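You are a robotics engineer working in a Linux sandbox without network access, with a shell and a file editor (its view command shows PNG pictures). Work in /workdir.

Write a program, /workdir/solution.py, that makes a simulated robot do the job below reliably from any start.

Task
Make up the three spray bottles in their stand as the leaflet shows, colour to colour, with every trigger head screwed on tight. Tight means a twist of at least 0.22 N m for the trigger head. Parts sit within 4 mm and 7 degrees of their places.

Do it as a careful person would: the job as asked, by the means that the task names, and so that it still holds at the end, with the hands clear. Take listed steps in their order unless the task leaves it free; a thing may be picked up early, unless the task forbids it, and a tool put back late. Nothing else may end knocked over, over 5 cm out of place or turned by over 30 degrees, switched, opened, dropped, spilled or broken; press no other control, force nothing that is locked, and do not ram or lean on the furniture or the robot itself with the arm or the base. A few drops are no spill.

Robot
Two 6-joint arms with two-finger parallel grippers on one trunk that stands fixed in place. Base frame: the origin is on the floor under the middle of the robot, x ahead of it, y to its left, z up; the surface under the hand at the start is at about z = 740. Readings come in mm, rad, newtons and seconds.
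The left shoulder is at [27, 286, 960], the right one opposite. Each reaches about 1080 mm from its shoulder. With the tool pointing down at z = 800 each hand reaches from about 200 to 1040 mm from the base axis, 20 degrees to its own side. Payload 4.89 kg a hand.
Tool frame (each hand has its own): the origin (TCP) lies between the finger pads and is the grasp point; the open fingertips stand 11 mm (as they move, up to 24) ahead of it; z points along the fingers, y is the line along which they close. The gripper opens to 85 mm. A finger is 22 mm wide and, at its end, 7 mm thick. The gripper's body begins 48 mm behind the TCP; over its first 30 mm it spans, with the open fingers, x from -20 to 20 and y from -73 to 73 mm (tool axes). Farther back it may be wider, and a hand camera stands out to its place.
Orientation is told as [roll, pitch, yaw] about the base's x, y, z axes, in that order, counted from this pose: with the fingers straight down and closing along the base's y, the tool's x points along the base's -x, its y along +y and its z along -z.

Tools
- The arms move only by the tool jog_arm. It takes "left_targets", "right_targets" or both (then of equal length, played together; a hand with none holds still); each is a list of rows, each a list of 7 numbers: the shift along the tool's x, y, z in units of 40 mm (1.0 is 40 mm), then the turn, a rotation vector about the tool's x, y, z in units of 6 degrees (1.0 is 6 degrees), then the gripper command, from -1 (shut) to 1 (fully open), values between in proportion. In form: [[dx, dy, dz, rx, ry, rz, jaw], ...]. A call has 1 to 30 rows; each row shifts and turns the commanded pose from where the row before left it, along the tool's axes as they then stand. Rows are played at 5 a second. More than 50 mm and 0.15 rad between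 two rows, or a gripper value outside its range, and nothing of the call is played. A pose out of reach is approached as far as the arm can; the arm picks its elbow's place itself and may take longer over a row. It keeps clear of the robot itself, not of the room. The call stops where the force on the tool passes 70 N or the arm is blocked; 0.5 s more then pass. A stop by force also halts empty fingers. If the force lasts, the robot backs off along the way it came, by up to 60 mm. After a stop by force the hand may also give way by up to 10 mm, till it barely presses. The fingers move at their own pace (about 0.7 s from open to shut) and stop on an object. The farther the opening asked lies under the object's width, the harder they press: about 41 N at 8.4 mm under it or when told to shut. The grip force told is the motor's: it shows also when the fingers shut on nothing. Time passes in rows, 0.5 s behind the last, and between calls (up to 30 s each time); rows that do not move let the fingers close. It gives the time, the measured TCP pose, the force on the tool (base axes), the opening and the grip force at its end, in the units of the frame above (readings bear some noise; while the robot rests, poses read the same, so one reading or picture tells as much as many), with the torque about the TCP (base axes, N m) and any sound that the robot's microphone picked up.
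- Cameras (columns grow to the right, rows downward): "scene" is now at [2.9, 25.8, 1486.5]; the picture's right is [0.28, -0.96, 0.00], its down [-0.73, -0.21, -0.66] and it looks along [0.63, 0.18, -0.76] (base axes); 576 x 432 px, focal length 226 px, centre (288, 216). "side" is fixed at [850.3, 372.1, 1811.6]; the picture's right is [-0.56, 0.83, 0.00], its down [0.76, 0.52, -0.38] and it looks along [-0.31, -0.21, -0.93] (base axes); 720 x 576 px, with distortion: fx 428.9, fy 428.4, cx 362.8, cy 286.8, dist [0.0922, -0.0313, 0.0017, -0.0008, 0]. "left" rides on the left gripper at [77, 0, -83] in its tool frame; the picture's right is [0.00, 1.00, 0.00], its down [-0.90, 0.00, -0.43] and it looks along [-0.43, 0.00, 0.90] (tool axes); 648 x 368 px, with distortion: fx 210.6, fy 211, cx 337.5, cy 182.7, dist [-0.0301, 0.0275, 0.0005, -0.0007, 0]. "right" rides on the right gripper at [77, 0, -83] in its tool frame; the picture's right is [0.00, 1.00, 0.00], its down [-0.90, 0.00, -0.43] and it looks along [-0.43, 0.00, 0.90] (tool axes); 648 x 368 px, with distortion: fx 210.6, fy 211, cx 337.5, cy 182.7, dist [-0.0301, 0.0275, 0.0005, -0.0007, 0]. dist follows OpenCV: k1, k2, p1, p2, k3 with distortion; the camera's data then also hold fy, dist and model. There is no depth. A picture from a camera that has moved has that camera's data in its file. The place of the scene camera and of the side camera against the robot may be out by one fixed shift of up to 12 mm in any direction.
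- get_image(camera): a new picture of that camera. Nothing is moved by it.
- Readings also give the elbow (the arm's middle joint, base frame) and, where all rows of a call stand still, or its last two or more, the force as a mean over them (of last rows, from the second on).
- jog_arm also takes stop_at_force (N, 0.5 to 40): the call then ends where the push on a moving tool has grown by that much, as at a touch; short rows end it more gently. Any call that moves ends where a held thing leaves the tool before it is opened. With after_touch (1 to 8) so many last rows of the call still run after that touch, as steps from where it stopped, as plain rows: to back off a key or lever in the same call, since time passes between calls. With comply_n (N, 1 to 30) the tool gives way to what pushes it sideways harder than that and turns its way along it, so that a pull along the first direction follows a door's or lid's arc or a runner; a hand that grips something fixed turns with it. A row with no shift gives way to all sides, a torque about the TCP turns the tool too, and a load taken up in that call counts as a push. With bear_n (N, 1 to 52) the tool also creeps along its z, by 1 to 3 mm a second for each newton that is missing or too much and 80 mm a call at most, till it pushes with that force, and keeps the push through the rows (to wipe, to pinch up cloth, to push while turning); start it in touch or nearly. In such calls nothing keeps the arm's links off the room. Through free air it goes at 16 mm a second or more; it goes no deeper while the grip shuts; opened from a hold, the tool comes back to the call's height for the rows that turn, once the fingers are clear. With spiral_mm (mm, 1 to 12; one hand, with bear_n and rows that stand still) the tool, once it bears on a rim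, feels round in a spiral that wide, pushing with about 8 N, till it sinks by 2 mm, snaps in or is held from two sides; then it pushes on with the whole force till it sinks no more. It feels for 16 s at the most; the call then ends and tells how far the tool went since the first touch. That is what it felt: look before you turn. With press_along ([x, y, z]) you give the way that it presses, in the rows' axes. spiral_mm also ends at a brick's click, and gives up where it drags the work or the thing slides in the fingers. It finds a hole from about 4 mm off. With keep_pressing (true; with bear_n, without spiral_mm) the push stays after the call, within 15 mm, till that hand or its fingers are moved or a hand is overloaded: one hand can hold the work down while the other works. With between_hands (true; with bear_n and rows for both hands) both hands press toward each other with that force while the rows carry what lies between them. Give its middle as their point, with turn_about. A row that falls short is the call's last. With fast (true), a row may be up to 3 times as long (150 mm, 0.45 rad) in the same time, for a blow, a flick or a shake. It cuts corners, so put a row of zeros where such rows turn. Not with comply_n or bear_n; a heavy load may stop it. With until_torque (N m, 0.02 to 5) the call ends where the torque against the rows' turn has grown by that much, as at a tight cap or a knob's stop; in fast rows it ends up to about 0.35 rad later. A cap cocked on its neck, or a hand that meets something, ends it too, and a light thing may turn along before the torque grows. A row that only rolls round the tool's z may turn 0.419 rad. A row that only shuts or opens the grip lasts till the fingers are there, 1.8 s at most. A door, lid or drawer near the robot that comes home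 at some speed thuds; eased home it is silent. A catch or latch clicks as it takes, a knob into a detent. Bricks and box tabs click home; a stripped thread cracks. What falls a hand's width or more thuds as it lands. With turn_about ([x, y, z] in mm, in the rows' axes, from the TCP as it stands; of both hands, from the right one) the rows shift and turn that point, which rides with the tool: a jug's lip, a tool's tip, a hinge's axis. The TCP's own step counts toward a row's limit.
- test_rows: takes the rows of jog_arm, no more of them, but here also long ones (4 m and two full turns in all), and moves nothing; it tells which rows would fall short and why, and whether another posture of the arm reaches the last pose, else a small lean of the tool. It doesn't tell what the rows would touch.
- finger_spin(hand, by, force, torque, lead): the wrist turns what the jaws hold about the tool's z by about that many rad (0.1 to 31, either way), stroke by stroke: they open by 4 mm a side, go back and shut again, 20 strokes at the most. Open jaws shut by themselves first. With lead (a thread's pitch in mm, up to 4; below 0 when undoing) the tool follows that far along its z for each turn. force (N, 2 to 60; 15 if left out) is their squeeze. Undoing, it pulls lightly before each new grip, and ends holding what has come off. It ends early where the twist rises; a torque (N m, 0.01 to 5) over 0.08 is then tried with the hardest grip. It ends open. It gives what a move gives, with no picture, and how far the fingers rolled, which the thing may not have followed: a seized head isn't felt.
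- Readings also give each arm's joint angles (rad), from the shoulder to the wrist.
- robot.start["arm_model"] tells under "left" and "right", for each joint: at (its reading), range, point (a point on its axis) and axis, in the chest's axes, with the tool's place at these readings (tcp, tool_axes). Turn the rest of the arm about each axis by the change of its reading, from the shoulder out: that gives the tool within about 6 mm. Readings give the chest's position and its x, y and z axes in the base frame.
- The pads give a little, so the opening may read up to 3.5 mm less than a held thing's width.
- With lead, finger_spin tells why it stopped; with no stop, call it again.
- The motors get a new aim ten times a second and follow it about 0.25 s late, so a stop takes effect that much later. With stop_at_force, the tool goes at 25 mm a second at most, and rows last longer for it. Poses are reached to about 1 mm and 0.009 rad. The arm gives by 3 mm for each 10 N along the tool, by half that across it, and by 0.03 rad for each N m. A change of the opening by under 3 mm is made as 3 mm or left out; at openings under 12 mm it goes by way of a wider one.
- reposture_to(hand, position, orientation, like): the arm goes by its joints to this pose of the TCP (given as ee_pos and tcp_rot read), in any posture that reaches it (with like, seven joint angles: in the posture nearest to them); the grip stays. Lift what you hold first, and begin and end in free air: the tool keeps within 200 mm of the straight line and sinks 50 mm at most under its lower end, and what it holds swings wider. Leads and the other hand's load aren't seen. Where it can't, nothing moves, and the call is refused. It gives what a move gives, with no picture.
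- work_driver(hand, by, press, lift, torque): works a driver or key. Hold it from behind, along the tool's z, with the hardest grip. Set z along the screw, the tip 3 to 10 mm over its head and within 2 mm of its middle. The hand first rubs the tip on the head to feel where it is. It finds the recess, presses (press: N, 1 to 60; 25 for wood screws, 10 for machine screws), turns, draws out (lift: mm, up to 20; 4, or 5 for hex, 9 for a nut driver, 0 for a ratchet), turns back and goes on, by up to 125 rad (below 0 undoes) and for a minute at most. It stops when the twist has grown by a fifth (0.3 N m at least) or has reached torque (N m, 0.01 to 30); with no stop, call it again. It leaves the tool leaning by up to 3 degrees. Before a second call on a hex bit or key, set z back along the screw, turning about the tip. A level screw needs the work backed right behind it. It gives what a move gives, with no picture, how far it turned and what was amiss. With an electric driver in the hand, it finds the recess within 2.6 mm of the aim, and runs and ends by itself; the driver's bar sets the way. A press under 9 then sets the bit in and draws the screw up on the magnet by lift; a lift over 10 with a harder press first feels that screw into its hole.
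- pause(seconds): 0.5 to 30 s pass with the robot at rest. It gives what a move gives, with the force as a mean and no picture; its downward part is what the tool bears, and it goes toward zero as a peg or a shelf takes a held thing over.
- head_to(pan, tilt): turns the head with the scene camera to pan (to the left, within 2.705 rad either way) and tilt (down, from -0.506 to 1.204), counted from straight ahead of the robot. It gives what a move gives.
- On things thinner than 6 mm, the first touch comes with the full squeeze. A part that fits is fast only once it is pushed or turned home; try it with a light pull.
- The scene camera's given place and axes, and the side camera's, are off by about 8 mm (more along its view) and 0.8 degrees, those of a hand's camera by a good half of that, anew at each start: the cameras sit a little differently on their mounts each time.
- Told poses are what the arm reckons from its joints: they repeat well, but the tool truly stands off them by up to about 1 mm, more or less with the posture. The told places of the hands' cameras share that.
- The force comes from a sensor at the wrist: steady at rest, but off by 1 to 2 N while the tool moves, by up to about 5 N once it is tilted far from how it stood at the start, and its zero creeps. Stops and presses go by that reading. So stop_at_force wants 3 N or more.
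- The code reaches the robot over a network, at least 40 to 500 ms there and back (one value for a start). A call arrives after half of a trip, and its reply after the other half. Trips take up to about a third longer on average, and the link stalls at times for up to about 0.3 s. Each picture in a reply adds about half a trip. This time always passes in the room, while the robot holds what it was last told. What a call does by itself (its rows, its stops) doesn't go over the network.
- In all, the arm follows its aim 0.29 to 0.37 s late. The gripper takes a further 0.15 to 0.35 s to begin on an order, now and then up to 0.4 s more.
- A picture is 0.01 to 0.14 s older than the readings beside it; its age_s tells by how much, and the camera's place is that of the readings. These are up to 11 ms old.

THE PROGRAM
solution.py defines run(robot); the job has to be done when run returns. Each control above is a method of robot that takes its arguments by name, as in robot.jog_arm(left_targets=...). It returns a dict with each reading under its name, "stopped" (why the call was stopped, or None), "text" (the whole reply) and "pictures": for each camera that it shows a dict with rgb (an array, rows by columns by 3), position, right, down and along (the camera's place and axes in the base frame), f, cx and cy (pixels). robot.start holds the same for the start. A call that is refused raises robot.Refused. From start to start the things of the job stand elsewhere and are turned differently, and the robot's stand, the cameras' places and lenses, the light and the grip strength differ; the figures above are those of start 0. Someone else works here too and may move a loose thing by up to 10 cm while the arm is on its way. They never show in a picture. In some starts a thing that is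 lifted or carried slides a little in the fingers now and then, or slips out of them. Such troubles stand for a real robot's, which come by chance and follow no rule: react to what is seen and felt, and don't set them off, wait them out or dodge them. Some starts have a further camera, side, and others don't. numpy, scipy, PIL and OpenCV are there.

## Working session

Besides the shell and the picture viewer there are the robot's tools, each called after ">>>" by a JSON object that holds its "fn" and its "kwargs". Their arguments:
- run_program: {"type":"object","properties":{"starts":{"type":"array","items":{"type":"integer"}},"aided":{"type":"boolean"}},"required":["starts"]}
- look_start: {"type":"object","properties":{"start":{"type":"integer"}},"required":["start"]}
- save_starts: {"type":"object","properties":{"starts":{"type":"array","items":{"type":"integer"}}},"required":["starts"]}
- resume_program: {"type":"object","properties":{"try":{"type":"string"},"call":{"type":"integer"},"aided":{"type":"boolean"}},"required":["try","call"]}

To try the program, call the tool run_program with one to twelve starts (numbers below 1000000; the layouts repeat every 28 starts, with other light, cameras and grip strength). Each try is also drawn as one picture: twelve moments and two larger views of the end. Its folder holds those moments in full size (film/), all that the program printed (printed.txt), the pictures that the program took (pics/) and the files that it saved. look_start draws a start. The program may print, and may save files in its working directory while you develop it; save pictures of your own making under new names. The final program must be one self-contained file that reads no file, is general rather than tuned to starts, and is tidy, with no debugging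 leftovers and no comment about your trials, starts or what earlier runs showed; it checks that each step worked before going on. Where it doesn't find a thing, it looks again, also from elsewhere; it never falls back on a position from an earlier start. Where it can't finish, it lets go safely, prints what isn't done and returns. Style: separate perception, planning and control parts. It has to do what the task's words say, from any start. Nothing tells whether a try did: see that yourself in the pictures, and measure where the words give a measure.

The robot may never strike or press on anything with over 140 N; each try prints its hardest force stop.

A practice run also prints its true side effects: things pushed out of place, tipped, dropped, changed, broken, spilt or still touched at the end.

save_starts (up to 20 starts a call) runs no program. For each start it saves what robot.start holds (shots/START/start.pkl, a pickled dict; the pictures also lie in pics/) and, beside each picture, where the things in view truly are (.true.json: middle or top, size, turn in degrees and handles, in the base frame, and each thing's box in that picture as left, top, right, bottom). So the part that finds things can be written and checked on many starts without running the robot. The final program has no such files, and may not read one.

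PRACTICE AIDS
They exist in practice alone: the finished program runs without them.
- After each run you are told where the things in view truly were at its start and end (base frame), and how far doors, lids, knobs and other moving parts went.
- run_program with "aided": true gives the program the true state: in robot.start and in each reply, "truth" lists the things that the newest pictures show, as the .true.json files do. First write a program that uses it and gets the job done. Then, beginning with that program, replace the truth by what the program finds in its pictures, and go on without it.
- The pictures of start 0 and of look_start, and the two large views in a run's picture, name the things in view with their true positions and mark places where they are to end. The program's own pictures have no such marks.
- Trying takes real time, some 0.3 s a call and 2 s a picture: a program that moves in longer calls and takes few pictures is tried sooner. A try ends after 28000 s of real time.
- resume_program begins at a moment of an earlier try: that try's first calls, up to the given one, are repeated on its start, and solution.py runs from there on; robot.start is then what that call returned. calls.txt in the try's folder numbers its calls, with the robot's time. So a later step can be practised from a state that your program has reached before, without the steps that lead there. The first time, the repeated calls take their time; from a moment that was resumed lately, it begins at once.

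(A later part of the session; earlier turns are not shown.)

>>> {"fn": "run_program", "kwargs": {"starts": [616,617,638,647,658,671,681,697], "aided": false}}

```text
start 616: the program ran to its end; ended at 1585 s after 843 calls; force stops 0; side effects: none; picture: runs/051_start616/film.png
truly, at the start (base frame, mm): bottle stand middle [604.0, 227.0, 763.0], turned -91.0 degrees; washroom refill bottle middle [535.0, 555.0, 834.0], turned -90.0 degrees; warning collar middle [428.0, 620.0, 751.0], turned 154.0 degrees; dip tube middle [475.0, -194.0, 835.0], turned -90.0 degrees; glass refill bottle middle [796.0, 571.0, 826.0], turned 160.0 degrees; warning collar middle [369.0, 234.0, 745.0], turned -174.0 degrees; dip tube middle [571.0, -194.0, 835.0], turned -90.0 degrees; counter refill bottle middle [446.0, 251.0, 826.0], turned 86.0 degrees; warning collar middle [355.0, 353.0, 745.0], turned 157.0 degrees; dip tube middle [666.0, -195.0, 835.0], turned -90.0 degrees; trigger head middle [646.0, -136.0, 765.0], turned -99.0 degrees; trigger head middle [439.0, 122.0, 757.0], turned 55.0 degrees; trigger head middle [542.0, -97.0, 782.0], turned 125.0 degrees; cistern block box middle [660.0, -285.0, 781.0], turned -86.0 degrees; cistern block box middle [750.0, -280.0, 781.0], turned -96.0 degrees; yellow display tray left inner wall middle [705.0, -380.0, 741.0], turned to 0.0 degrees (shut 90.0, open 0.0)
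truly, at the end (base frame, mm): bottle stand middle [604.0, 227.0, 763.0], turned -91.0 degrees; washroom refill bottle middle [605.0, 342.0, 839.0], turned -91.0 degrees; warning collar middle [605.0, 342.0, 899.0], turned 100.0 degrees; dip tube middle [602.0, 112.0, 854.0], turned -61.0 degrees; glass refill bottle middle [604.0, 227.0, 839.0], turned 88.0 degrees; warning collar middle [602.0, 112.0, 899.0], turned -175.0 degrees; dip tube middle [604.0, 227.0, 854.0], turned -40.0 degrees; counter refill bottle middle [602.0, 112.0, 839.0], turned 88.0 degrees; warning collar middle [603.0, 226.0, 899.0], turned 141.0 degrees; dip tube middle [605.0, 342.0, 854.0], turned -49.0 degrees; trigger head middle [589.0, 342.0, 940.0], turned -91.0 degrees; trigger head middle [587.0, 227.0, 940.0], turned -90.0 degrees; trigger head middle [585.0, 112.0, 940.0], turned -90.0 degrees; bleach ticket middle [586.0, 822.0, 771.0], turned -90.0 degrees
truly, parts that move: yellow display tray left inner wall turns from 90 (shut) to 0 (open) degrees: 0 at the start, 0 to 0 on the way, 0 at the end; yellow display tray left front ear turns from 90 (shut) to 0 (open) degrees: 0 at the start, 0 to 0 on the way, 0 at the end
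blue head: it slipped out of the fingers; trying again
All three bottles are made up.

start 617: the program ran to its end; ended at 1294 s after 782 calls; force stops 0; side effects: none; picture: runs/051_start617/film.png
truly, at the start (base frame, mm): bottle stand middle [522.0, 159.0, 763.0], turned -89.0 degrees; washroom refill bottle middle [485.0, 505.0, 834.0], turned -90.0 degrees; warning collar middle [523.0, 582.0, 745.0], turned 128.0 degrees; dip tube middle [357.0, -233.0, 835.0], turned -86.0 degrees; glass refill bottle middle [417.0, 205.0, 826.0], turned 141.0 degrees; warning collar middle [439.0, 600.0, 745.0], turned -95.0 degrees; dip tube middle [452.0, -226.0, 835.0], turned -86.0 degrees; counter refill bottle middle [386.0, 285.0, 826.0], turned 7.0 degrees; warning collar middle [643.0, 554.0, 751.0], turned -137.0 degrees; dip tube middle [546.0, -220.0, 835.0], turned -86.0 degrees; trigger head middle [638.0, -134.0, 757.0], turned 89.0 degrees; trigger head middle [330.0, 57.0, 757.0], turned -140.0 degrees; trigger head middle [445.0, -120.0, 782.0], turned -176.0 degrees; cistern block box middle [610.0, -335.0, 781.0], turned -86.0 degrees; cistern block box middle [700.0, -330.0, 781.0], turned -96.0 degrees; yellow display tray left inner wall middle [655.0, -431.0, 741.0], turned to 0.0 degrees (shut 90.0, open 0.0)
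truly, at the end (base frame, mm): bottle stand middle [522.0, 159.0, 763.0], turned -89.0 degrees; washroom refill bottle middle [520.0, 274.0, 839.0], turned -89.0 degrees; warning collar middle [520.0, 274.0, 899.0], turned 92.0 degrees; dip tube middle [526.0, 44.0, 854.0], turned -60.0 degrees; glass refill bottle middle [523.0, 160.0, 839.0], turned 90.0 degrees; warning collar middle [523.0, 160.0, 899.0], turned -145.0 degrees; dip tube middle [523.0, 159.0, 854.0], turned -61.0 degrees; counter refill bottle middle [526.0, 45.0, 839.0], turned -89.0 degrees; warning collar middle [526.0, 45.0, 899.0], turned 175.0 degrees; dip tube middle [519.0, 274.0, 854.0], turned -50.0 degrees; trigger head middle [503.0, 273.0, 940.0], turned -89.0 degrees; trigger head middle [507.0, 159.0, 940.0], turned -88.0 degrees; trigger head middle [509.0, 45.0, 940.0], turned -89.0 degrees; bleach ticket middle [536.0, 772.0, 771.0], turned -90.0 degrees; bathroom cleaner ticket middle [536.0, 868.0, 771.0], turned -90.0 degrees; toilet cleaner ticket middle [584.0, 772.0, 771.0], turned -90.0 degrees
truly, parts that move: yellow display tray left inner wall turns from 90 (shut) to 0 (open) degrees: 0 at the start, 0 to 0 on the way, 0 at the end; yellow display tray left front ear turns from 90 (shut) to 0 (open) degrees: 0 at the start, 0 to 0 on the way, 0 at the end; yellow display tray front wall turns from 90 (shut) to 0 (open) degrees: 0 at the start, 0 to 0 on the way, 0 at the end; yellow display tray right front ear turns from 90 (shut) to 0 (open) degrees: 0 at the start, 0 to 0 on the way, 0 at the end
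All three bottles are made up.

start 638: the program ran to its end; ended at 1411 s after 813 calls; force stops 0; side effects: none; picture: runs/051_start638/film.png
truly, at the start (base frame, mm): bottle stand middle [583.0, 105.0, 763.0], turned -88.0 degrees; washroom refill bottle middle [574.0, 448.0, 834.0], turned -87.0 degrees; warning collar middle [473.0, -23.0, 745.0], turned 55.0 degrees; dip tube middle [510.0, -293.0, 835.0], turned -87.0 degrees; glass refill bottle middle [826.0, 465.0, 826.0], turned 88.0 degrees; warning collar middle [732.0, 462.0, 751.0], turned -78.0 degrees; dip tube middle [605.0, -288.0, 835.0], turned -87.0 degrees; counter refill bottle middle [496.0, 178.0, 762.0], turned 17.0 degrees; warning collar middle [693.0, 292.0, 750.0], turned 31.0 degrees; dip tube middle [700.0, -283.0, 835.0], turned -87.0 degrees; trigger head middle [795.0, -198.0, 757.0], turned 3.0 degrees; trigger head middle [456.0, -171.0, 762.0], turned 140.0 degrees; trigger head middle [599.0, -182.0, 782.0], turned -177.0 degrees; cistern block box middle [710.0, -385.0, 781.0], turned -86.0 degrees; trigger board middle [602.0, -228.0, 764.0], turned -87.0 degrees; cistern block box middle [800.0, -380.0, 781.0], turned -96.0 degrees
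truly, at the end (base frame, mm): bottle stand middle [583.0, 105.0, 763.0], turned -88.0 degrees; washroom refill bottle middle [578.0, 220.0, 839.0], turned -88.0 degrees; warning collar middle [587.0, -10.0, 899.0], turned 41.0 degrees; dip tube middle [577.0, 220.0, 854.0], turned -47.0 degrees; glass refill bottle middle [582.0, 106.0, 839.0], turned 92.0 degrees; warning collar middle [582.0, 107.0, 899.0], turned -107.0 degrees; dip tube middle [587.0, -10.0, 854.0], turned -66.0 degrees; counter refill bottle middle [587.0, -10.0, 839.0], turned 92.0 degrees; warning collar middle [577.0, 220.0, 899.0], turned 30.0 degrees; dip tube middle [582.0, 106.0, 854.0], turned -41.0 degrees; trigger head middle [561.0, 220.0, 940.0], turned -87.0 degrees; trigger head middle [566.0, 105.0, 940.0], turned -87.0 degrees; trigger head middle [571.0, -10.0, 940.0], turned -88.0 degrees
truly, parts that move: yellow display tray left front ear turns from 90 (shut) to 0 (open) degrees: 0 at the start, 0 to 0 on the way, 0 at the end
All three bottles are made up.

start 647: the program ran to its end; ended at 1539 s after 811 calls; force stops 0; side effects: none; picture: runs/051_start647/film.png
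truly, at the start (base frame, mm): bottle stand middle [540.0, 154.0, 763.0], turned -90.0 degrees; washroom refill bottle middle [485.0, 505.0, 834.0], turned -90.0 degrees; warning collar middle [442.0, 314.0, 745.0], turned -135.0 degrees; dip tube middle [382.0, -236.0, 835.0], turned -87.0 degrees; glass refill bottle middle [695.0, 586.0, 826.0], turned -176.0 degrees; warning collar middle [407.0, 174.0, 745.0], turned -94.0 degrees; dip tube middle [477.0, -231.0, 835.0], turned -87.0 degrees; counter refill bottle middle [300.0, 264.0, 826.0], turned -27.0 degrees; warning collar middle [551.0, 369.0, 753.0], turned 150.0 degrees; dip tube middle [571.0, -226.0, 835.0], turned -87.0 degrees; trigger head middle [644.0, -139.0, 757.0], turned 41.0 degrees; trigger head middle [307.0, -229.0, 759.0], turned -177.0 degrees; trigger head middle [484.0, -160.0, 782.0], turned -75.0 degrees; cistern block box middle [610.0, -335.0, 781.0], turned -86.0 degrees; cistern block box middle [700.0, -330.0, 781.0], turned -96.0 degrees; spray leaflet middle [779.0, 145.0, 873.0], turned -87.0 degrees
truly, at the end (base frame, mm): bottle stand middle [540.0, 154.0, 763.0], turned -90.0 degrees; washroom refill bottle middle [540.0, 269.0, 839.0], turned -91.0 degrees; warning collar middle [541.0, 154.0, 899.0], turned -144.0 degrees; dip tube middle [539.0, 40.0, 854.0], turned -64.0 degrees; glass refill bottle middle [540.0, 154.0, 839.0], turned 89.0 degrees; warning collar middle [539.0, 41.0, 899.0], turned -112.0 degrees; dip tube middle [540.0, 154.0, 854.0], turned -72.0 degrees; counter refill bottle middle [539.0, 40.0, 839.0], turned -90.0 degrees; warning collar middle [540.0, 268.0, 899.0], turned 135.0 degrees; dip tube middle [540.0, 269.0, 854.0], turned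 -43.0 degrees; trigger head middle [524.0, 269.0, 940.0], turned -91.0 degrees; trigger head middle [524.0, 154.0, 940.0], turned -89.0 degrees; trigger head middle [523.0, 40.0, 940.0], turned -90.0 degrees; bleach ticket middle [536.0, 772.0, 771.0], turned -90.0 degrees; bathroom cleaner ticket middle [536.0, 868.0, 771.0], turned -90.0 degrees; toilet cleaner ticket middle [584.0, 772.0, 771.0], turned -90.0 degrees
truly, parts that move: yellow display tray left front ear turns from 90 (shut) to 0 (open) degrees: 0 at the start, 0 to 0 on the way, 0 at the end; yellow display tray left inner wall turns from 90 (shut) to 0 (open) degrees: 0 at the start, 0 to 0 on the way, 0 at the end; yellow display tray front wall turns from 90 (shut) to 0 (open) degrees: 0 at the start, 0 to 0 on the way, 0 at the end; yellow display tray right front ear turns from 90 (shut) to 0 (open) degrees: 0 at the start, 0 to 0 on the way, 0 at the end
red head: it slipped out of the fingers; trying again
All three bottles are made up.

start 658: the program ran to its end; ended at 1440 s after 795 calls; force stops 0; side effects: none; picture: runs/051_start658/film.png
truly, at the start (base frame, mm): bottle stand middle [601.0, 51.0, 763.0], turned -91.0 degrees; washroom refill bottle middle [535.0, 405.0, 834.0], turned -90.0 degrees; warning collar middle [419.0, 178.0, 745.0], turned 141.0 degrees; dip tube middle [400.0, -319.0, 835.0], turned -90.0 degrees; glass refill bottle middle [577.0, 506.0, 826.0], turned -10.0 degrees; warning collar middle [386.0, 435.0, 753.0], turned -105.0 degrees; dip tube middle [495.0, -319.0, 835.0], turned -90.0 degrees; counter refill bottle middle [823.0, 459.0, 826.0], turned 105.0 degrees; warning collar middle [688.0, 311.0, 753.0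], turned 80.0 degrees; dip tube middle [590.0, -319.0, 835.0], turned -90.0 degrees; trigger head middle [338.0, -127.0, 758.0], turned 95.0 degrees; trigger head middle [411.0, 25.0, 757.0], turned 48.0 degrees; trigger head middle [495.0, -212.0, 782.0], turned -180.0 degrees; spray leaflet middle [796.0, 28.0, 873.0], turned -93.0 degrees; cistern block box middle [660.0, -435.0, 781.0], turned -86.0 degrees; trigger board middle [495.0, -259.0, 764.0], turned -90.0 degrees
truly, at the end (base frame, mm): bottle stand middle [601.0, 51.0, 763.0], turned -91.0 degrees; washroom refill bottle middle [602.0, 166.0, 839.0], turned -91.0 degrees; warning collar middle [601.0, 53.0, 899.0], turned 116.0 degrees; dip tube middle [602.0, 167.0, 854.0], turned -54.0 degrees; glass refill bottle middle [601.0, 52.0, 839.0], turned -92.0 degrees; warning collar middle [603.0, 166.0, 899.0], turned -146.0 degrees; dip tube middle [602.0, 52.0, 854.0], turned -47.0 degrees; counter refill bottle middle [599.0, -64.0, 839.0], turned 89.0 degrees; warning collar middle [599.0, -65.0, 899.0], turned 32.0 degrees; dip tube middle [599.0, -65.0, 854.0], turned -65.0 degrees; trigger head middle [586.0, 167.0, 940.0], turned -91.0 degrees; trigger head middle [585.0, 52.0, 940.0], turned -90.0 degrees; trigger head middle [583.0, -64.0, 940.0], turned -91.0 degrees; bathroom cleaner ticket middle [586.0, 768.0, 771.0], turned -90.0 degrees; bleach ticket middle [586.0, 672.0, 771.0], turned -90.0 degrees
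truly, parts that move: yellow display tray left front ear turns from 90 (shut) to 0 (open) degrees: 0 at the start, 0 to 0 on the way, 0 at the end
All three bottles are made up.

start 671: the program ran to its end; ended at 1561 s after 905 calls; force stops 0; side effects: none; picture: runs/051_start671/film.png
truly, at the start (base frame, mm): bottle stand middle [499.0, 228.0, 763.0], turned -91.0 degrees; washroom refill bottle middle [435.0, 555.0, 834.0], turned -90.0 degrees; warning collar middle [398.0, 172.0, 745.0], turned -81.0 degrees; dip tube middle [309.0, -173.0, 835.0], turned -96.0 degrees; glass refill bottle middle [687.0, 460.0, 773.0], turned -122.0 degrees; warning collar middle [401.0, 264.0, 745.0], turned 66.0 degrees; dip tube middle [403.0, -183.0, 835.0], turned -96.0 degrees; counter refill bottle middle [400.0, 727.0, 762.0], turned -149.0 degrees; warning collar middle [253.0, 461.0, 745.0], turned -82.0 degrees; dip tube middle [498.0, -194.0, 835.0], turned -96.0 degrees; trigger head middle [593.0, -166.0, 760.0], turned -31.0 degrees; trigger head middle [270.0, 6.0, 759.0], turned 84.0 degrees; trigger head middle [438.0, -98.0, 782.0], turned -168.0 degrees; cistern block box middle [650.0, -280.0, 781.0], turned -96.0 degrees; cistern block box middle [560.0, -285.0, 781.0], turned -86.0 degrees; yellow display tray left inner wall middle [605.0, -381.0, 741.0], turned to 0.0 degrees (shut 90.0, open 0.0)
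truly, at the end (base frame, mm): bottle stand middle [499.0, 228.0, 763.0], turned -91.0 degrees; washroom refill bottle middle [500.0, 344.0, 839.0], turned -92.0 degrees; warning collar middle [496.0, 114.0, 899.0], turned -87.0 degrees; dip tube middle [496.0, 113.0, 854.0], turned -65.0 degrees; glass refill bottle middle [499.0, 229.0, 839.0], turned 88.0 degrees; warning collar middle [498.0, 229.0, 899.0], turned 54.0 degrees; dip tube middle [501.0, 344.0, 854.0], turned -28.0 degrees; counter refill bottle middle [496.0, 113.0, 839.0], turned 88.0 degrees; warning collar middle [501.0, 343.0, 899.0], turned -120.0 degrees; dip tube middle [499.0, 229.0, 854.0], turned -50.0 degrees; trigger head middle [484.0, 344.0, 940.0], turned -90.0 degrees; trigger head middle [483.0, 229.0, 940.0], turned -90.0 degrees; trigger head middle [480.0, 113.0, 940.0], turned -91.0 degrees; bleach ticket middle [486.0, 822.0, 771.0], turned -90.0 degrees; toilet cleaner ticket middle [534.0, 822.0, 771.0], turned -90.0 degrees; small floor cleaner bottle middle [616.0, 840.0, 829.0], turned -100.0 degrees
truly, parts that move: yellow display tray left inner wall turns from 90 (shut) to 0 (open) degrees: 0 at the start, 0 to 0 on the way, 0 at the end; yellow display tray left front ear turns from 90 (shut) to 0 (open) degrees: 0 at the start, 0 to 0 on the way, 0 at the end; yellow display tray front wall turns from 90 (shut) to 0 (open) degrees: 0 at the start, 0 to 0 on the way, 0 at the end; yellow display tray right front ear turns from 90 (shut) to 0 (open) degrees: 0 at the start, 0 to 0 on the way, 0 at the end; yellow display tray left back ear turns from 90 (shut) to 0 (open) degrees: 0 at the start, 0 to 0 on the way, 0 at the end
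All three bottles are made up.

start 681: the program ran to its end; ended at 1420 s after 837 calls; force stops 0; side effects: none; picture: runs/051_start681/film.png
truly, at the start (base frame, mm): bottle stand middle [641.0, 159.0, 763.0], turned -91.0 degrees; washroom refill bottle middle [535.0, 419.0, 834.0], turned -141.0 degrees; warning collar middle [419.0, 195.0, 745.0], turned 174.0 degrees; dip tube middle [466.0, -207.0, 835.0], turned -86.0 degrees; glass refill bottle middle [455.0, 585.0, 826.0], turned -17.0 degrees; warning collar middle [522.0, 144.0, 745.0], turned -92.0 degrees; dip tube middle [560.0, -200.0, 835.0], turned -86.0 degrees; counter refill bottle middle [664.0, 674.0, 762.0], turned 146.0 degrees; warning collar middle [654.0, 432.0, 753.0], turned 8.0 degrees; dip tube middle [655.0, -193.0, 835.0], turned -86.0 degrees; trigger head middle [647.0, -87.0, 782.0], turned -176.0 degrees; trigger head middle [742.0, -183.0, 760.0], turned 4.0 degrees; trigger head middle [553.0, -94.0, 782.0], turned -176.0 degrees; cistern block box middle [710.0, -335.0, 781.0], turned -86.0 degrees; cistern block box middle [800.0, -330.0, 781.0], turned -96.0 degrees; yellow display tray left inner wall middle [755.0, -430.0, 741.0], turned to 0.0 degrees (shut 90.0, open 0.0)
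truly, at the end (base frame, mm): bottle stand middle [641.0, 159.0, 763.0], turned -91.0 degrees; washroom refill bottle middle [643.0, 273.0, 839.0], turned -91.0 degrees; warning collar middle [643.0, 273.0, 899.0], turned -145.0 degrees; dip tube middle [637.0, 43.0, 854.0], turned -73.0 degrees; glass refill bottle middle [641.0, 158.0, 839.0], turned -92.0 degrees; warning collar middle [640.0, 157.0, 899.0], turned -94.0 degrees; dip tube middle [641.0, 158.0, 854.0], turned -60.0 degrees; counter refill bottle middle [638.0, 43.0, 839.0], turned -92.0 degrees; warning collar middle [638.0, 43.0, 899.0], turned -21.0 degrees; dip tube middle [643.0, 273.0, 854.0], turned -63.0 degrees; trigger head middle [627.0, 274.0, 940.0], turned -92.0 degrees; trigger head middle [625.0, 158.0, 940.0], turned -91.0 degrees; trigger head middle [622.0, 43.0, 940.0], turned -91.0 degrees
truly, parts that move: yellow display tray left inner wall turns from 90 (shut) to 0 (open) degrees: 0 at the start, 0 to 0 on the way, 0 at the end; yellow display tray left front ear turns from 90 (shut) to 0 (open) degrees: 0 at the start, 0 to 0 on the way, 0 at the end; yellow display tray front wall turns from 90 (shut) to 0 (open) degrees: 0 at the start, 0 to 0 on the way, 0 at the end; yellow display tray right front ear turns from 90 (shut) to 0 (open) degrees: 0 at the start, 0 to 0 on the way, 0 at the end
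collar: it has been moved; trying again
All three bottles are made up.

start 697: the program ran to its end; ended at 1612 s after 814 calls; force stops 0; side effects: none; picture: runs/051_start697/film.png
truly, at the start (base frame, mm): bottle stand middle [631.0, 265.0, 763.0], turned 109.0 degrees; washroom refill bottle middle [624.0, 519.0, 834.0], turned -74.0 degrees; warning collar middle [426.0, 634.0, 751.0], turned 147.0 degrees; dip tube middle [466.0, -98.0, 835.0], turned -94.0 degrees; glass refill bottle middle [834.0, 612.0, 762.0], turned -100.0 degrees; warning collar middle [662.0, 680.0, 750.0], turned 31.0 degrees; dip tube middle [561.0, -105.0, 835.0], turned -94.0 degrees; counter refill bottle middle [466.0, 302.0, 826.0], turned 32.0 degrees; warning collar middle [522.0, 707.0, 745.0], turned -72.0 degrees; dip tube middle [656.0, -112.0, 835.0], turned -94.0 degrees; trigger head middle [471.0, 193.0, 757.0], turned 126.0 degrees; trigger head middle [393.0, -17.0, 758.0], turned 176.0 degrees; trigger head middle [569.0, 1.0, 782.0], turned 176.0 degrees; cistern block box middle [710.0, -235.0, 781.0], turned -86.0 degrees; trigger board middle [565.0, -46.0, 764.0], turned -94.0 degrees; yellow display tray left front ear middle [661.0, -389.0, 741.0], turned to 0.0 degrees (shut 90.0, open 0.0)
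truly, at the end (base frame, mm): bottle stand middle [631.0, 265.0, 763.0], turned 109.0 degrees; washroom refill bottle middle [668.0, 157.0, 839.0], turned -71.0 degrees; warning collar middle [593.0, 373.0, 899.0], turned 91.0 degrees; dip tube middle [593.0, 372.0, 854.0], turned -73.0 degrees; glass refill bottle middle [630.0, 265.0, 839.0], turned 109.0 degrees; warning collar middle [669.0, 157.0, 899.0], turned 5.0 degrees; dip tube middle [631.0, 265.0, 854.0], turned -66.0 degrees; counter refill bottle middle [592.0, 373.0, 839.0], turned 109.0 degrees; warning collar middle [631.0, 265.0, 899.0], turned -120.0 degrees; dip tube middle [667.0, 157.0, 854.0], turned -73.0 degrees; trigger head middle [684.0, 162.0, 940.0], turned 109.0 degrees; trigger head middle [646.0, 270.0, 940.0], turned 109.0 degrees; trigger head middle [608.0, 379.0, 940.0], turned 109.0 degrees
truly, parts that move: yellow display tray left front ear turns from 90 (shut) to 0 (open) degrees: 0 at the start, 0 to 0 on the way, 0 at the end; yellow display tray front wall turns from 90 (shut) to 0 (open) degrees: 0 at the start, 0 to 0 on the way, 0 at the end; yellow display tray left inner wall turns from 90 (shut) to 0 (open) degrees: 0 at the start, 0 to 0 on the way, 0 at the end; yellow display tray right front ear turns from 90 (shut) to 0 (open) degrees: 0 at the start, 0 to 0 on the way, 0 at the end
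All three bottles are made up.
```

```bash
cd /workdir; md5sum solution.py; wc solution.py; ls runs | tail -12
```

```text
91ffb15f2bac8a4c7b1cbf143a515fc1  solution.py
  2122  13487 111880 solution.py
050_start515
050_start521
050_start524
050_start527
051_start616
051_start617
051_start638
051_start647
051_start658
051_start671
051_start681
051_start697
```

>>> {"fn": "run_program", "kwargs": {"starts": [715,747,777,808,819,850,885,919]}}

```text
start 715: the program ran to its end; ended at 1744 s after 908 calls; force stops 0; side effects: none; picture: runs/052_start715/film.png
truly, at the start (base frame, mm): bottle stand middle [461.0, 180.0, 763.0], turned 21.0 degrees; washroom refill bottle middle [485.0, 555.0, 834.0], turned -90.0 degrees; warning collar middle [359.0, 488.0, 753.0], turned -56.0 degrees; dip tube middle [377.0, -143.0, 835.0], turned -94.0 degrees; glass refill bottle middle [596.0, 425.0, 834.0], turned 37.0 degrees; warning collar middle [636.0, 653.0, 745.0], turned -11.0 degrees; dip tube middle [472.0, -149.0, 835.0], turned -94.0 degrees; counter refill bottle middle [449.0, 348.0, 826.0], turned -140.0 degrees; warning collar middle [685.0, 516.0, 745.0], turned -125.0 degrees; dip tube middle [567.0, -155.0, 835.0], turned -94.0 degrees; trigger head middle [644.0, -98.0, 762.0], turned -25.0 degrees; trigger head middle [283.0, -162.0, 760.0], turned -125.0 degrees; trigger head middle [479.0, -43.0, 782.0], turned 176.0 degrees; cistern block box middle [610.0, -285.0, 781.0], turned -86.0 degrees; cistern block box middle [700.0, -280.0, 781.0], turned -96.0 degrees; spray leaflet middle [777.0, 241.0, 873.0], turned -98.0 degrees
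truly, at the end (base frame, mm): bottle stand middle [461.0, 180.0, 763.0], turned 21.0 degrees; washroom refill bottle middle [354.0, 139.0, 839.0], turned -159.0 degrees; warning collar middle [356.0, 139.0, 899.0], turned -95.0 degrees; dip tube middle [355.0, 138.0, 854.0], turned -74.0 degrees; glass refill bottle middle [462.0, 180.0, 839.0], turned 21.0 degrees; warning collar middle [462.0, 181.0, 899.0], turned -65.0 degrees; dip tube middle [462.0, 180.0, 854.0], turned -80.0 degrees; counter refill bottle middle [569.0, 222.0, 839.0], turned 20.0 degrees; warning collar middle [568.0, 223.0, 899.0], turned -140.0 degrees; dip tube middle [568.0, 222.0, 854.0], turned -65.0 degrees; trigger head middle [360.0, 123.0, 940.0], turned 21.0 degrees; trigger head middle [468.0, 165.0, 940.0], turned 22.0 degrees; trigger head middle [575.0, 207.0, 940.0], turned 21.0 degrees; bleach ticket middle [536.0, 822.0, 771.0], turned -90.0 degrees; toilet cleaner ticket middle [584.0, 822.0, 771.0], turned -90.0 degrees; bathroom cleaner ticket middle [536.0, 918.0, 771.0], turned -90.0 degrees
truly, parts that move: yellow display tray left inner wall turns from 90 (shut) to 0 (open) degrees: 0 at the start, 0 to 0 on the way, 0 at the end; yellow display tray left front ear turns from 90 (shut) to 0 (open) degrees: 0 at the start, 0 to 0 on the way, 0 at the end; yellow display tray right front ear turns from 90 (shut) to 0 (open) degrees: 0 at the start, 0 to 0 on the way, 0 at the end; yellow display tray front wall turns from 90 (shut) to 0 (open) degrees: 0 at the start, 0 to 0 on the way, 0 at the end
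green bottle: it slipped out of the fingers; trying again
red head: it isn't between the fingers; trying again
All three bottles are made up.

start 747: the program ran to its end; ended at 1295 s after 779 calls; force stops 0; side effects: none; picture: runs/052_start747/film.png
truly, at the start (base frame, mm): bottle stand middle [615.0, 67.0, 763.0], turned -91.0 degrees; washroom refill bottle middle [585.0, 405.0, 834.0], turned -90.0 degrees; warning collar middle [497.0, -14.0, 745.0], turned 172.0 degrees; dip tube middle [490.0, -300.0, 835.0], turned -90.0 degrees; glass refill bottle middle [845.0, 321.0, 826.0], turned -99.0 degrees; warning collar middle [719.0, 209.0, 745.0], turned 97.0 degrees; dip tube middle [585.0, -300.0, 835.0], turned -90.0 degrees; counter refill bottle middle [470.0, 138.0, 826.0], turned -166.0 degrees; warning collar middle [425.0, 284.0, 751.0], turned 118.0 degrees; dip tube middle [680.0, -300.0, 835.0], turned -90.0 degrees; trigger head middle [665.0, -158.0, 765.0], turned -74.0 degrees; trigger head middle [574.0, -372.0, 760.0], turned -90.0 degrees; trigger head middle [585.0, -193.0, 782.0], turned -180.0 degrees; cistern block box middle [710.0, -435.0, 781.0], turned -86.0 degrees; yellow display tray left front ear middle [661.0, -589.0, 741.0], turned to 0.0 degrees (shut 90.0, open 0.0); spray leaflet middle [879.0, 27.0, 873.0], turned -85.0 degrees
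truly, at the end (base frame, mm): bottle stand middle [615.0, 67.0, 763.0], turned -91.0 degrees; washroom refill bottle middle [618.0, 182.0, 839.0], turned -91.0 degrees; warning collar middle [611.0, -48.0, 899.0], turned 173.0 degrees; dip tube middle [618.0, 182.0, 854.0], turned -59.0 degrees; glass refill bottle middle [615.0, 67.0, 839.0], turned -91.0 degrees; warning collar middle [618.0, 182.0, 899.0], turned 109.0 degrees; dip tube middle [612.0, -48.0, 854.0], turned -60.0 degrees; counter refill bottle middle [612.0, -48.0, 839.0], turned 90.0 degrees; warning collar middle [616.0, 68.0, 899.0], turned 88.0 degrees; dip tube middle [614.0, 67.0, 854.0], turned -61.0 degrees; trigger head middle [601.0, 183.0, 940.0], turned -92.0 degrees; trigger head middle [598.0, 68.0, 940.0], turned -91.0 degrees; trigger head middle [596.0, -47.0, 940.0], turned -94.0 degrees
truly, parts that move: yellow display tray left front ear turns from 90 (shut) to 0 (open) degrees: 0 at the start, 0 to 0 on the way, 0 at the end
All three bottles are made up.

start 777: the program ran to its end; ended at 1316 s after 782 calls; force stops 0; side effects: none; picture: runs/052_start777/film.png
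truly, at the start (base frame, mm): bottle stand middle [498.0, 197.0, 763.0], turned -95.0 degrees; washroom refill bottle middle [485.0, 555.0, 834.0], turned -90.0 degrees; warning collar middle [291.0, 372.0, 745.0], turned -21.0 degrees; dip tube middle [392.0, -153.0, 835.0], turned -90.0 degrees; glass refill bottle middle [355.0, 281.0, 826.0], turned 122.0 degrees; warning collar middle [384.0, 404.0, 752.0], turned -71.0 degrees; dip tube middle [487.0, -152.0, 835.0], turned -90.0 degrees; counter refill bottle middle [319.0, 651.0, 826.0], turned 113.0 degrees; warning collar middle [645.0, 488.0, 751.0], turned -169.0 degrees; dip tube middle [582.0, -152.0, 835.0], turned -90.0 degrees; trigger head middle [325.0, 28.0, 758.0], turned 100.0 degrees; trigger head middle [335.0, 141.0, 757.0], turned -40.0 degrees; trigger head middle [529.0, -74.0, 765.0], turned 19.0 degrees; cistern block box middle [610.0, -285.0, 781.0], turned -86.0 degrees; cistern block box middle [700.0, -280.0, 781.0], turned -96.0 degrees; spray leaflet middle [793.0, 207.0, 873.0], turned -84.0 degrees
truly, at the end (base frame, mm): bottle stand middle [498.0, 197.0, 763.0], turned -95.0 degrees; washroom refill bottle middle [508.0, 310.0, 839.0], turned -97.0 degrees; warning collar middle [509.0, 311.0, 899.0], turned -36.0 degrees; dip tube middle [508.0, 310.0, 854.0], turned -35.0 degrees; glass refill bottle middle [497.0, 196.0, 839.0], turned 84.0 degrees; warning collar middle [497.0, 195.0, 899.0], turned -94.0 degrees; dip tube middle [487.0, 83.0, 854.0], turned -47.0 degrees; counter refill bottle middle [487.0, 82.0, 839.0], turned 84.0 degrees; warning collar middle [487.0, 83.0, 899.0], turned 160.0 degrees; dip tube middle [497.0, 197.0, 854.0], turned -70.0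 degrees; trigger head middle [492.0, 312.0, 940.0], turned -94.0 degrees; trigger head middle [481.0, 198.0, 940.0], turned -96.0 degrees; trigger head middle [471.0, 84.0, 940.0], turned -96.0 degrees; bleach ticket middle [536.0, 822.0, 771.0], turned -90.0 degrees; toilet cleaner ticket middle [584.0, 822.0, 771.0], turned -90.0 degrees; bathroom cleaner ticket middle [536.0, 918.0, 771.0], turned -90.0 degrees
truly, parts that move: yellow display tray left inner wall turns from 90 (shut) to 0 (open) degrees: 0 at the start, 0 to 0 on the way, 0 at the end; yellow display tray left front ear turns from 90 (shut) to 0 (open) degrees: 0 at the start, 0 to 0 on the way, 0 at the end; yellow display tray right front ear turns from 90 (shut) to 0 (open) degrees: 0 at the start, 0 to 0 on the way, 0 at the end
All three bottles are made up.

start 808: the program ran to its end; ended at 1512 s after 881 calls; force stops 0; side effects: none; picture: runs/052_start808/film.png
truly, at the start (base frame, mm): bottle stand middle [460.0, 210.0, 763.0], turned -90.0 degrees; washroom refill bottle middle [422.0, 549.0, 834.0], turned -89.0 degrees; warning collar middle [283.0, 436.0, 753.0], turned 6.0 degrees; dip tube middle [346.0, -175.0, 835.0], turned -93.0 degrees; glass refill bottle middle [653.0, 451.0, 826.0], turned -111.0 degrees; warning collar middle [364.0, 151.0, 745.0], turned -146.0 degrees; dip tube middle [441.0, -180.0, 835.0], turned -93.0 degrees; counter refill bottle middle [708.0, 627.0, 762.0], turned -97.0 degrees; warning collar middle [336.0, 290.0, 745.0], turned 12.0 degrees; dip tube middle [536.0, -186.0, 835.0], turned -93.0 degrees; trigger head middle [574.0, -12.0, 760.0], turned 94.0 degrees; trigger head middle [304.0, 15.0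, 757.0], turned -171.0 degrees; trigger head middle [438.0, -126.0, 765.0], turned -72.0 degrees; cistern block box middle [560.0, -285.0, 781.0], turned -86.0 degrees; cistern block box middle [650.0, -280.0, 781.0], turned -96.0 degrees; yellow display tray left inner wall middle [605.0, -381.0, 741.0], turned to 0.0 degrees (shut 90.0, open 0.0)
truly, at the end (base frame, mm): bottle stand middle [460.0, 210.0, 763.0], turned -90.0 degrees; washroom refill bottle middle [459.0, 324.0, 839.0], turned -91.0 degrees; warning collar middle [459.0, 209.0, 899.0], turned -28.0 degrees; dip tube middle [459.0, 325.0, 854.0], turned -29.0 degrees; glass refill bottle middle [460.0, 209.0, 839.0], turned -91.0 degrees; warning collar middle [460.0, 325.0, 899.0], turned -122.0 degrees; dip tube middle [461.0, 209.0, 854.0], turned -72.0 degrees; counter refill bottle middle [459.0, 94.0, 839.0], turned 90.0 degrees; warning collar middle [460.0, 94.0, 899.0], turned -2.0 degrees; dip tube middle [459.0, 95.0, 854.0], turned -39.0 degrees; trigger head middle [443.0, 324.0, 940.0], turned -90.0 degrees; trigger head middle [444.0, 209.0, 940.0], turned -90.0 degrees; trigger head middle [443.0, 94.0, 940.0], turned -90.0 degrees; bleach ticket middle [486.0, 822.0, 771.0], turned -90.0 degrees; toilet cleaner ticket middle [534.0, 822.0, 771.0], turned -90.0 degrees; small floor cleaner bottle middle [616.0, 840.0, 829.0], turned -100.0 degrees
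truly, parts that move: yellow display tray left inner wall turns from 90 (shut) to 0 (open) degrees: 0 at the start, 0 to 0 on the way, 0 at the end; yellow display tray left front ear turns from 90 (shut) to 0 (open) degrees: 0 at the start, 0 to 0 on the way, 0 at the end; yellow display tray front wall turns from 90 (shut) to 0 (open) degrees: 0 at the start, 0 to 0 on the way, 0 at the end; yellow display tray right front ear turns from 90 (shut) to 0 (open) degrees: 0 at the start, 0 to 0 on the way, 0 at the end
blue head: it has been moved; trying again
green head: the hand met something; trying again
green head: no room to take it; trying again
green head: no room to take it; trying again
green head: no room to take it; trying again
All three bottles are made up.

start 819: the program ran to its end; ended at 1581 s after 842 calls; force stops 0; side effects: none; picture: runs/052_start819/film.png
truly, at the start (base frame, mm): bottle stand middle [484.0, 70.0, 763.0], turned -91.0 degrees; washroom refill bottle middle [470.0, 396.0, 834.0], turned -90.0 degrees; warning collar middle [376.0, 81.0, 745.0], turned -28.0 degrees; dip tube middle [377.0, -303.0, 835.0], turned -87.0 degrees; glass refill bottle middle [710.0, 421.0, 762.0], turned -83.0 degrees; warning collar middle [373.0, 162.0, 745.0], turned -42.0 degrees; dip tube middle [473.0, -297.0, 835.0], turned -87.0 degrees; counter refill bottle middle [418.0, 294.0, 834.0], turned 138.0 degrees; warning collar middle [394.0, 484.0, 745.0], turned -159.0 degrees; dip tube middle [567.0, -291.0, 835.0], turned -87.0 degrees; trigger head middle [369.0, -387.0, 757.0], turned -103.0 degrees; trigger head middle [286.0, -173.0, 760.0], turned -148.0 degrees; trigger head middle [466.0, -191.0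, 782.0], turned -177.0 degrees; cistern block box middle [610.0, -435.0, 781.0], turned -86.0 degrees; spray leaflet middle [775.0, 23.0, 873.0], turned -79.0 degrees; trigger board middle [469.0, -237.0, 764.0], turned -87.0 degrees
truly, at the end (base frame, mm): bottle stand middle [484.0, 70.0, 763.0], turned -91.0 degrees; washroom refill bottle middle [484.0, 184.0, 839.0], turned -92.0 degrees; warning collar middle [481.0, -46.0, 899.0], turned -47.0 degrees; dip tube middle [485.0, 184.0, 854.0], turned -50.0 degrees; glass refill bottle middle [483.0, 70.0, 839.0], turned -91.0 degrees; warning collar middle [483.0, 69.0, 899.0], turned -62.0 degrees; dip tube middle [483.0, 70.0, 854.0], turned -44.0 degrees; counter refill bottle middle [481.0, -46.0, 839.0], turned 88.0 degrees; warning collar middle [485.0, 184.0, 899.0], turned 172.0 degrees; dip tube middle [482.0, -46.0, 854.0], turned -54.0 degrees; trigger head middle [468.0, 184.0, 940.0], turned -90.0 degrees; trigger head middle [467.0, 71.0, 940.0], turned -91.0 degrees; trigger head middle [465.0, -46.0, 940.0], turned -90.0 degrees; bathroom cleaner ticket middle [536.0, 768.0, 771.0], turned -90.0 degrees; bleach ticket middle [536.0, 672.0, 771.0], turned -90.0 degrees; floor cleaner ticket middle [584.0, 768.0, 771.0], turned -90.0 degrees
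truly, parts that move: yellow display tray left inner wall turns from 90 (shut) to 0 (open) degrees: 0 at the start, 0 to 0 on the way, 0 at the end; yellow display tray front wall turns from 90 (shut) to 0 (open) degrees: 0 at the start, 0 to 0 on the way, 0 at the end; yellow display tray left front ear turns from 90 (shut) to 0 (open) degrees: 0 at the start, 0 to 0 on the way, 0 at the end
green head: it slipped out of the fingers; trying again
All three bottles are made up.

start 850: the program ran to its end; ended at 1783 s after 991 calls; force stops 0; side effects: spray head1 on the floor; picture: runs/052_start850/film.png
truly, at the start (base frame, mm): bottle stand middle [590.0, 151.0, 763.0], turned -99.0 degrees; washroom refill bottle middle [584.0, 429.0, 834.0], turned -166.0 degrees; warning collar middle [466.0, 253.0, 745.0], turned -140.0 degrees; dip tube middle [415.0, -213.0, 835.0], turned -91.0 degrees; glass refill bottle middle [816.0, 429.0, 772.0], turned -97.0 degrees; warning collar middle [352.0, 352.0, 745.0], turned 47.0 degrees; dip tube middle [510.0, -214.0, 835.0], turned -91.0 degrees; counter refill bottle middle [474.0, 606.0, 826.0], turned -48.0 degrees; warning collar middle [469.0, 351.0, 751.0], turned 51.0 degrees; dip tube middle [605.0, -215.0, 835.0], turned -91.0 degrees; trigger head middle [421.0, 126.0, 757.0], turned 48.0 degrees; trigger head middle [360.0, -114.0, 762.0], turned 176.0 degrees; trigger head middle [522.0, -110.0, 782.0], turned -86.0 degrees; spray leaflet middle [844.0, 148.0, 873.0], turned -86.0 degrees; cistern block box middle [660.0, -335.0, 781.0], turned -86.0 degrees; trigger board middle [511.0, -154.0, 764.0], turned -91.0 degrees
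truly, at the end (base frame, mm): bottle stand middle [590.0, 151.0, 763.0], turned -99.0 degrees; washroom refill bottle middle [607.0, 264.0, 839.0], turned -99.0 degrees; warning collar middle [574.0, 38.0, 899.0], turned -162.0 degrees; dip tube middle [591.0, 151.0, 854.0], turned -52.0 degrees; glass refill bottle middle [590.0, 151.0, 839.0], turned -99.0 degrees; warning collar middle [607.0, 263.0, 899.0], turned 24.0 degrees; dip tube middle [606.0, 264.0, 854.0], turned -63.0 degrees; counter refill bottle middle [573.0, 37.0, 839.0], turned -99.0 degrees; warning collar middle [591.0, 151.0, 899.0], turned 42.0 degrees; dip tube middle [572.0, 38.0, 854.0], turned -69.0 degrees; trigger head middle [591.0, 266.0, 940.0], turned -99.0 degrees; trigger head middle [352.0, -394.0, 17.0], turned 162.0 degrees; trigger head middle [557.0, 40.0, 940.0], turned -98.0 degrees; bleach ticket middle [586.0, 772.0, 771.0], turned -90.0 degrees; bathroom cleaner ticket middle [586.0, 868.0, 771.0], turned -90.0 degrees
truly, parts that move: yellow display tray left front ear turns from 90 (shut) to 0 (open) degrees: 0 at the start, 0 to 0 on the way, 0 at the end; yellow display tray left inner wall turns from 90 (shut) to 0 (open) degrees: 0 at the start, 0 to 0 on the way, 0 at the end
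blue head: it slipped out of the fingers; trying again
blue head: it slipped out of the fingers; trying again
Giving up: the blue head is nowhere to be seen
Not done: blue head

start 885: the program ran to its end; ended at 1847 s after 1025 calls; force stops 0; side effects: none; picture: runs/052_start885/film.png
truly, at the start (base frame, mm): bottle stand middle [536.0, 177.0, 763.0], turned -91.0 degrees; washroom refill bottle middle [515.0, 524.0, 834.0], turned -91.0 degrees; warning collar middle [355.0, 294.0, 745.0], turned 172.0 degrees; dip tube middle [408.0, -181.0, 835.0], turned -91.0 degrees; glass refill bottle middle [752.0, 479.0, 762.0], turned 84.0 degrees; warning collar middle [391.0, 209.0, 745.0], turned -132.0 degrees; dip tube middle [503.0, -183.0, 835.0], turned -91.0 degrees; counter refill bottle middle [366.0, 399.0, 834.0], turned -160.0 degrees; warning collar middle [472.0, 635.0, 745.0], turned -112.0 degrees; dip tube middle [598.0, -185.0, 835.0], turned -91.0 degrees; trigger head middle [621.0, 17.0, 757.0], turned 25.0 degrees; trigger head middle [413.0, -72.0, 782.0], turned -45.0 degrees; trigger head middle [506.0, -76.0, 782.0], turned 179.0 degrees; cistern block box middle [660.0, -285.0, 781.0], turned -86.0 degrees; cistern block box middle [750.0, -280.0, 781.0], turned -96.0 degrees; yellow display tray left inner wall middle [705.0, -380.0, 741.0], turned to 0.0 degrees (shut 90.0, open 0.0)
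truly, at the end (base frame, mm): bottle stand middle [536.0, 177.0, 763.0], turned -91.0 degrees; washroom refill bottle middle [538.0, 291.0, 839.0], turned -92.0 degrees; warning collar middle [536.0, 176.0, 899.0], turned 164.0 degrees; dip tube middle [535.0, 61.0, 854.0], turned -64.0 degrees; glass refill bottle middle [536.0, 176.0, 839.0], turned 89.0 degrees; warning collar middle [534.0, 62.0, 899.0], turned -157.0 degrees; dip tube middle [537.0, 176.0, 854.0], turned -63.0 degrees; counter refill bottle middle [534.0, 61.0, 839.0], turned 88.0 degrees; warning collar middle [538.0, 291.0, 899.0], turned -21.0 degrees; dip tube middle [538.0, 290.0, 854.0], turned -33.0 degrees; trigger head middle [522.0, 291.0, 940.0], turned -90.0 degrees; trigger head middle [520.0, 177.0, 940.0], turned -92.0 degrees; trigger head middle [518.0, 61.0, 940.0], turned -91.0 degrees; bleach ticket middle [586.0, 822.0, 771.0], turned -90.0 degrees
truly, parts that move: yellow display tray left inner wall turns from 90 (shut) to 0 (open) degrees: 0 at the start, 0 to 0 on the way, 0 at the end; yellow display tray left front ear turns from 90 (shut) to 0 (open) degrees: 0 at the start, 0 to 0 on the way, 0 at the end; yellow display tray front wall turns from 90 (shut) to 0 (open) degrees: 0 at the start, 0 to 0 on the way, 0 at the end; yellow display tray right front ear turns from 90 (shut) to 0 (open) degrees: 0 at the start, 0 to 0 on the way, 0 at the end
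collar: it slipped out of the fingers; trying again
collar: it slipped out of the fingers; trying again
All three bottles are made up.

start 919: the program ran to its end; ended at 1456 s after 885 calls; force stops 0; side effects: none; picture: runs/052_start919/film.png
truly, at the start (base frame, mm): bottle stand middle [643.0, 198.0, 763.0], turned -92.0 degrees; washroom refill bottle middle [584.0, 556.0, 834.0], turned -92.0 degrees; warning collar middle [484.0, 426.0, 753.0], turned -22.0 degrees; dip tube middle [529.0, -192.0, 835.0], turned -88.0 degrees; glass refill bottle middle [869.0, 545.0, 772.0], turned 84.0 degrees; warning collar middle [487.0, 250.0, 745.0], turned 111.0 degrees; dip tube middle [624.0, -189.0, 835.0], turned -88.0 degrees; counter refill bottle middle [494.0, 343.0, 826.0], turned -80.0 degrees; warning collar middle [703.0, 424.0, 753.0], turned -76.0 degrees; dip tube middle [719.0, -185.0, 835.0], turned -88.0 degrees; trigger head middle [738.0, -125.0, 764.0], turned -22.0 degrees; trigger head middle [500.0, 111.0, 757.0], turned 121.0 degrees; trigger head middle [620.0, -82.0, 782.0], turned -178.0 degrees; cistern block box middle [710.0, -285.0, 781.0], turned -86.0 degrees; yellow display tray left front ear middle [661.0, -439.0, 741.0], turned to 0.0 degrees (shut 90.0, open 0.0); spray leaflet middle [899.0, 255.0, 873.0], turned -77.0 degrees
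truly, at the end (base frame, mm): bottle stand middle [643.0, 198.0, 763.0], turned -92.0 degrees; washroom refill bottle middle [647.0, 313.0, 839.0], turned -92.0 degrees; warning collar middle [644.0, 199.0, 899.0], turned -63.0 degrees; dip tube middle [638.0, 83.0, 854.0], turned -70.0 degrees; glass refill bottle middle [643.0, 199.0, 839.0], turned 88.0 degrees; warning collar middle [647.0, 314.0, 899.0], turned 115.0 degrees; dip tube middle [643.0, 198.0, 854.0], turned -63.0 degrees; counter refill bottle middle [638.0, 83.0, 839.0], turned -92.0 degrees; warning collar middle [638.0, 83.0, 899.0], turned -111.0 degrees; dip tube middle [647.0, 314.0, 854.0], turned -30.0 degrees; trigger head middle [631.0, 314.0, 940.0], turned -93.0 degrees; trigger head middle [627.0, 199.0, 940.0], turned -92.0 degrees; trigger head middle [622.0, 84.0, 940.0], turned -93.0 degrees
truly, parts that move: yellow display tray left front ear turns from 90 (shut) to 0 (open) degrees: 0 at the start, 0 to 0 on the way, 0 at the end; yellow display tray left inner wall turns from 90 (shut) to 0 (open) degrees: 0 at the start, 0 to 0 on the way, 0 at the end; yellow display tray front wall turns from 90 (shut) to 0 (open) degrees: 0 at the start, 0 to 0 on the way, 0 at the end; yellow display tray right front ear turns from 90 (shut) to 0 (open) degrees: 0 at the start, 0 to 0 on the way, 0 at the end
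All three bottles are made up.
```

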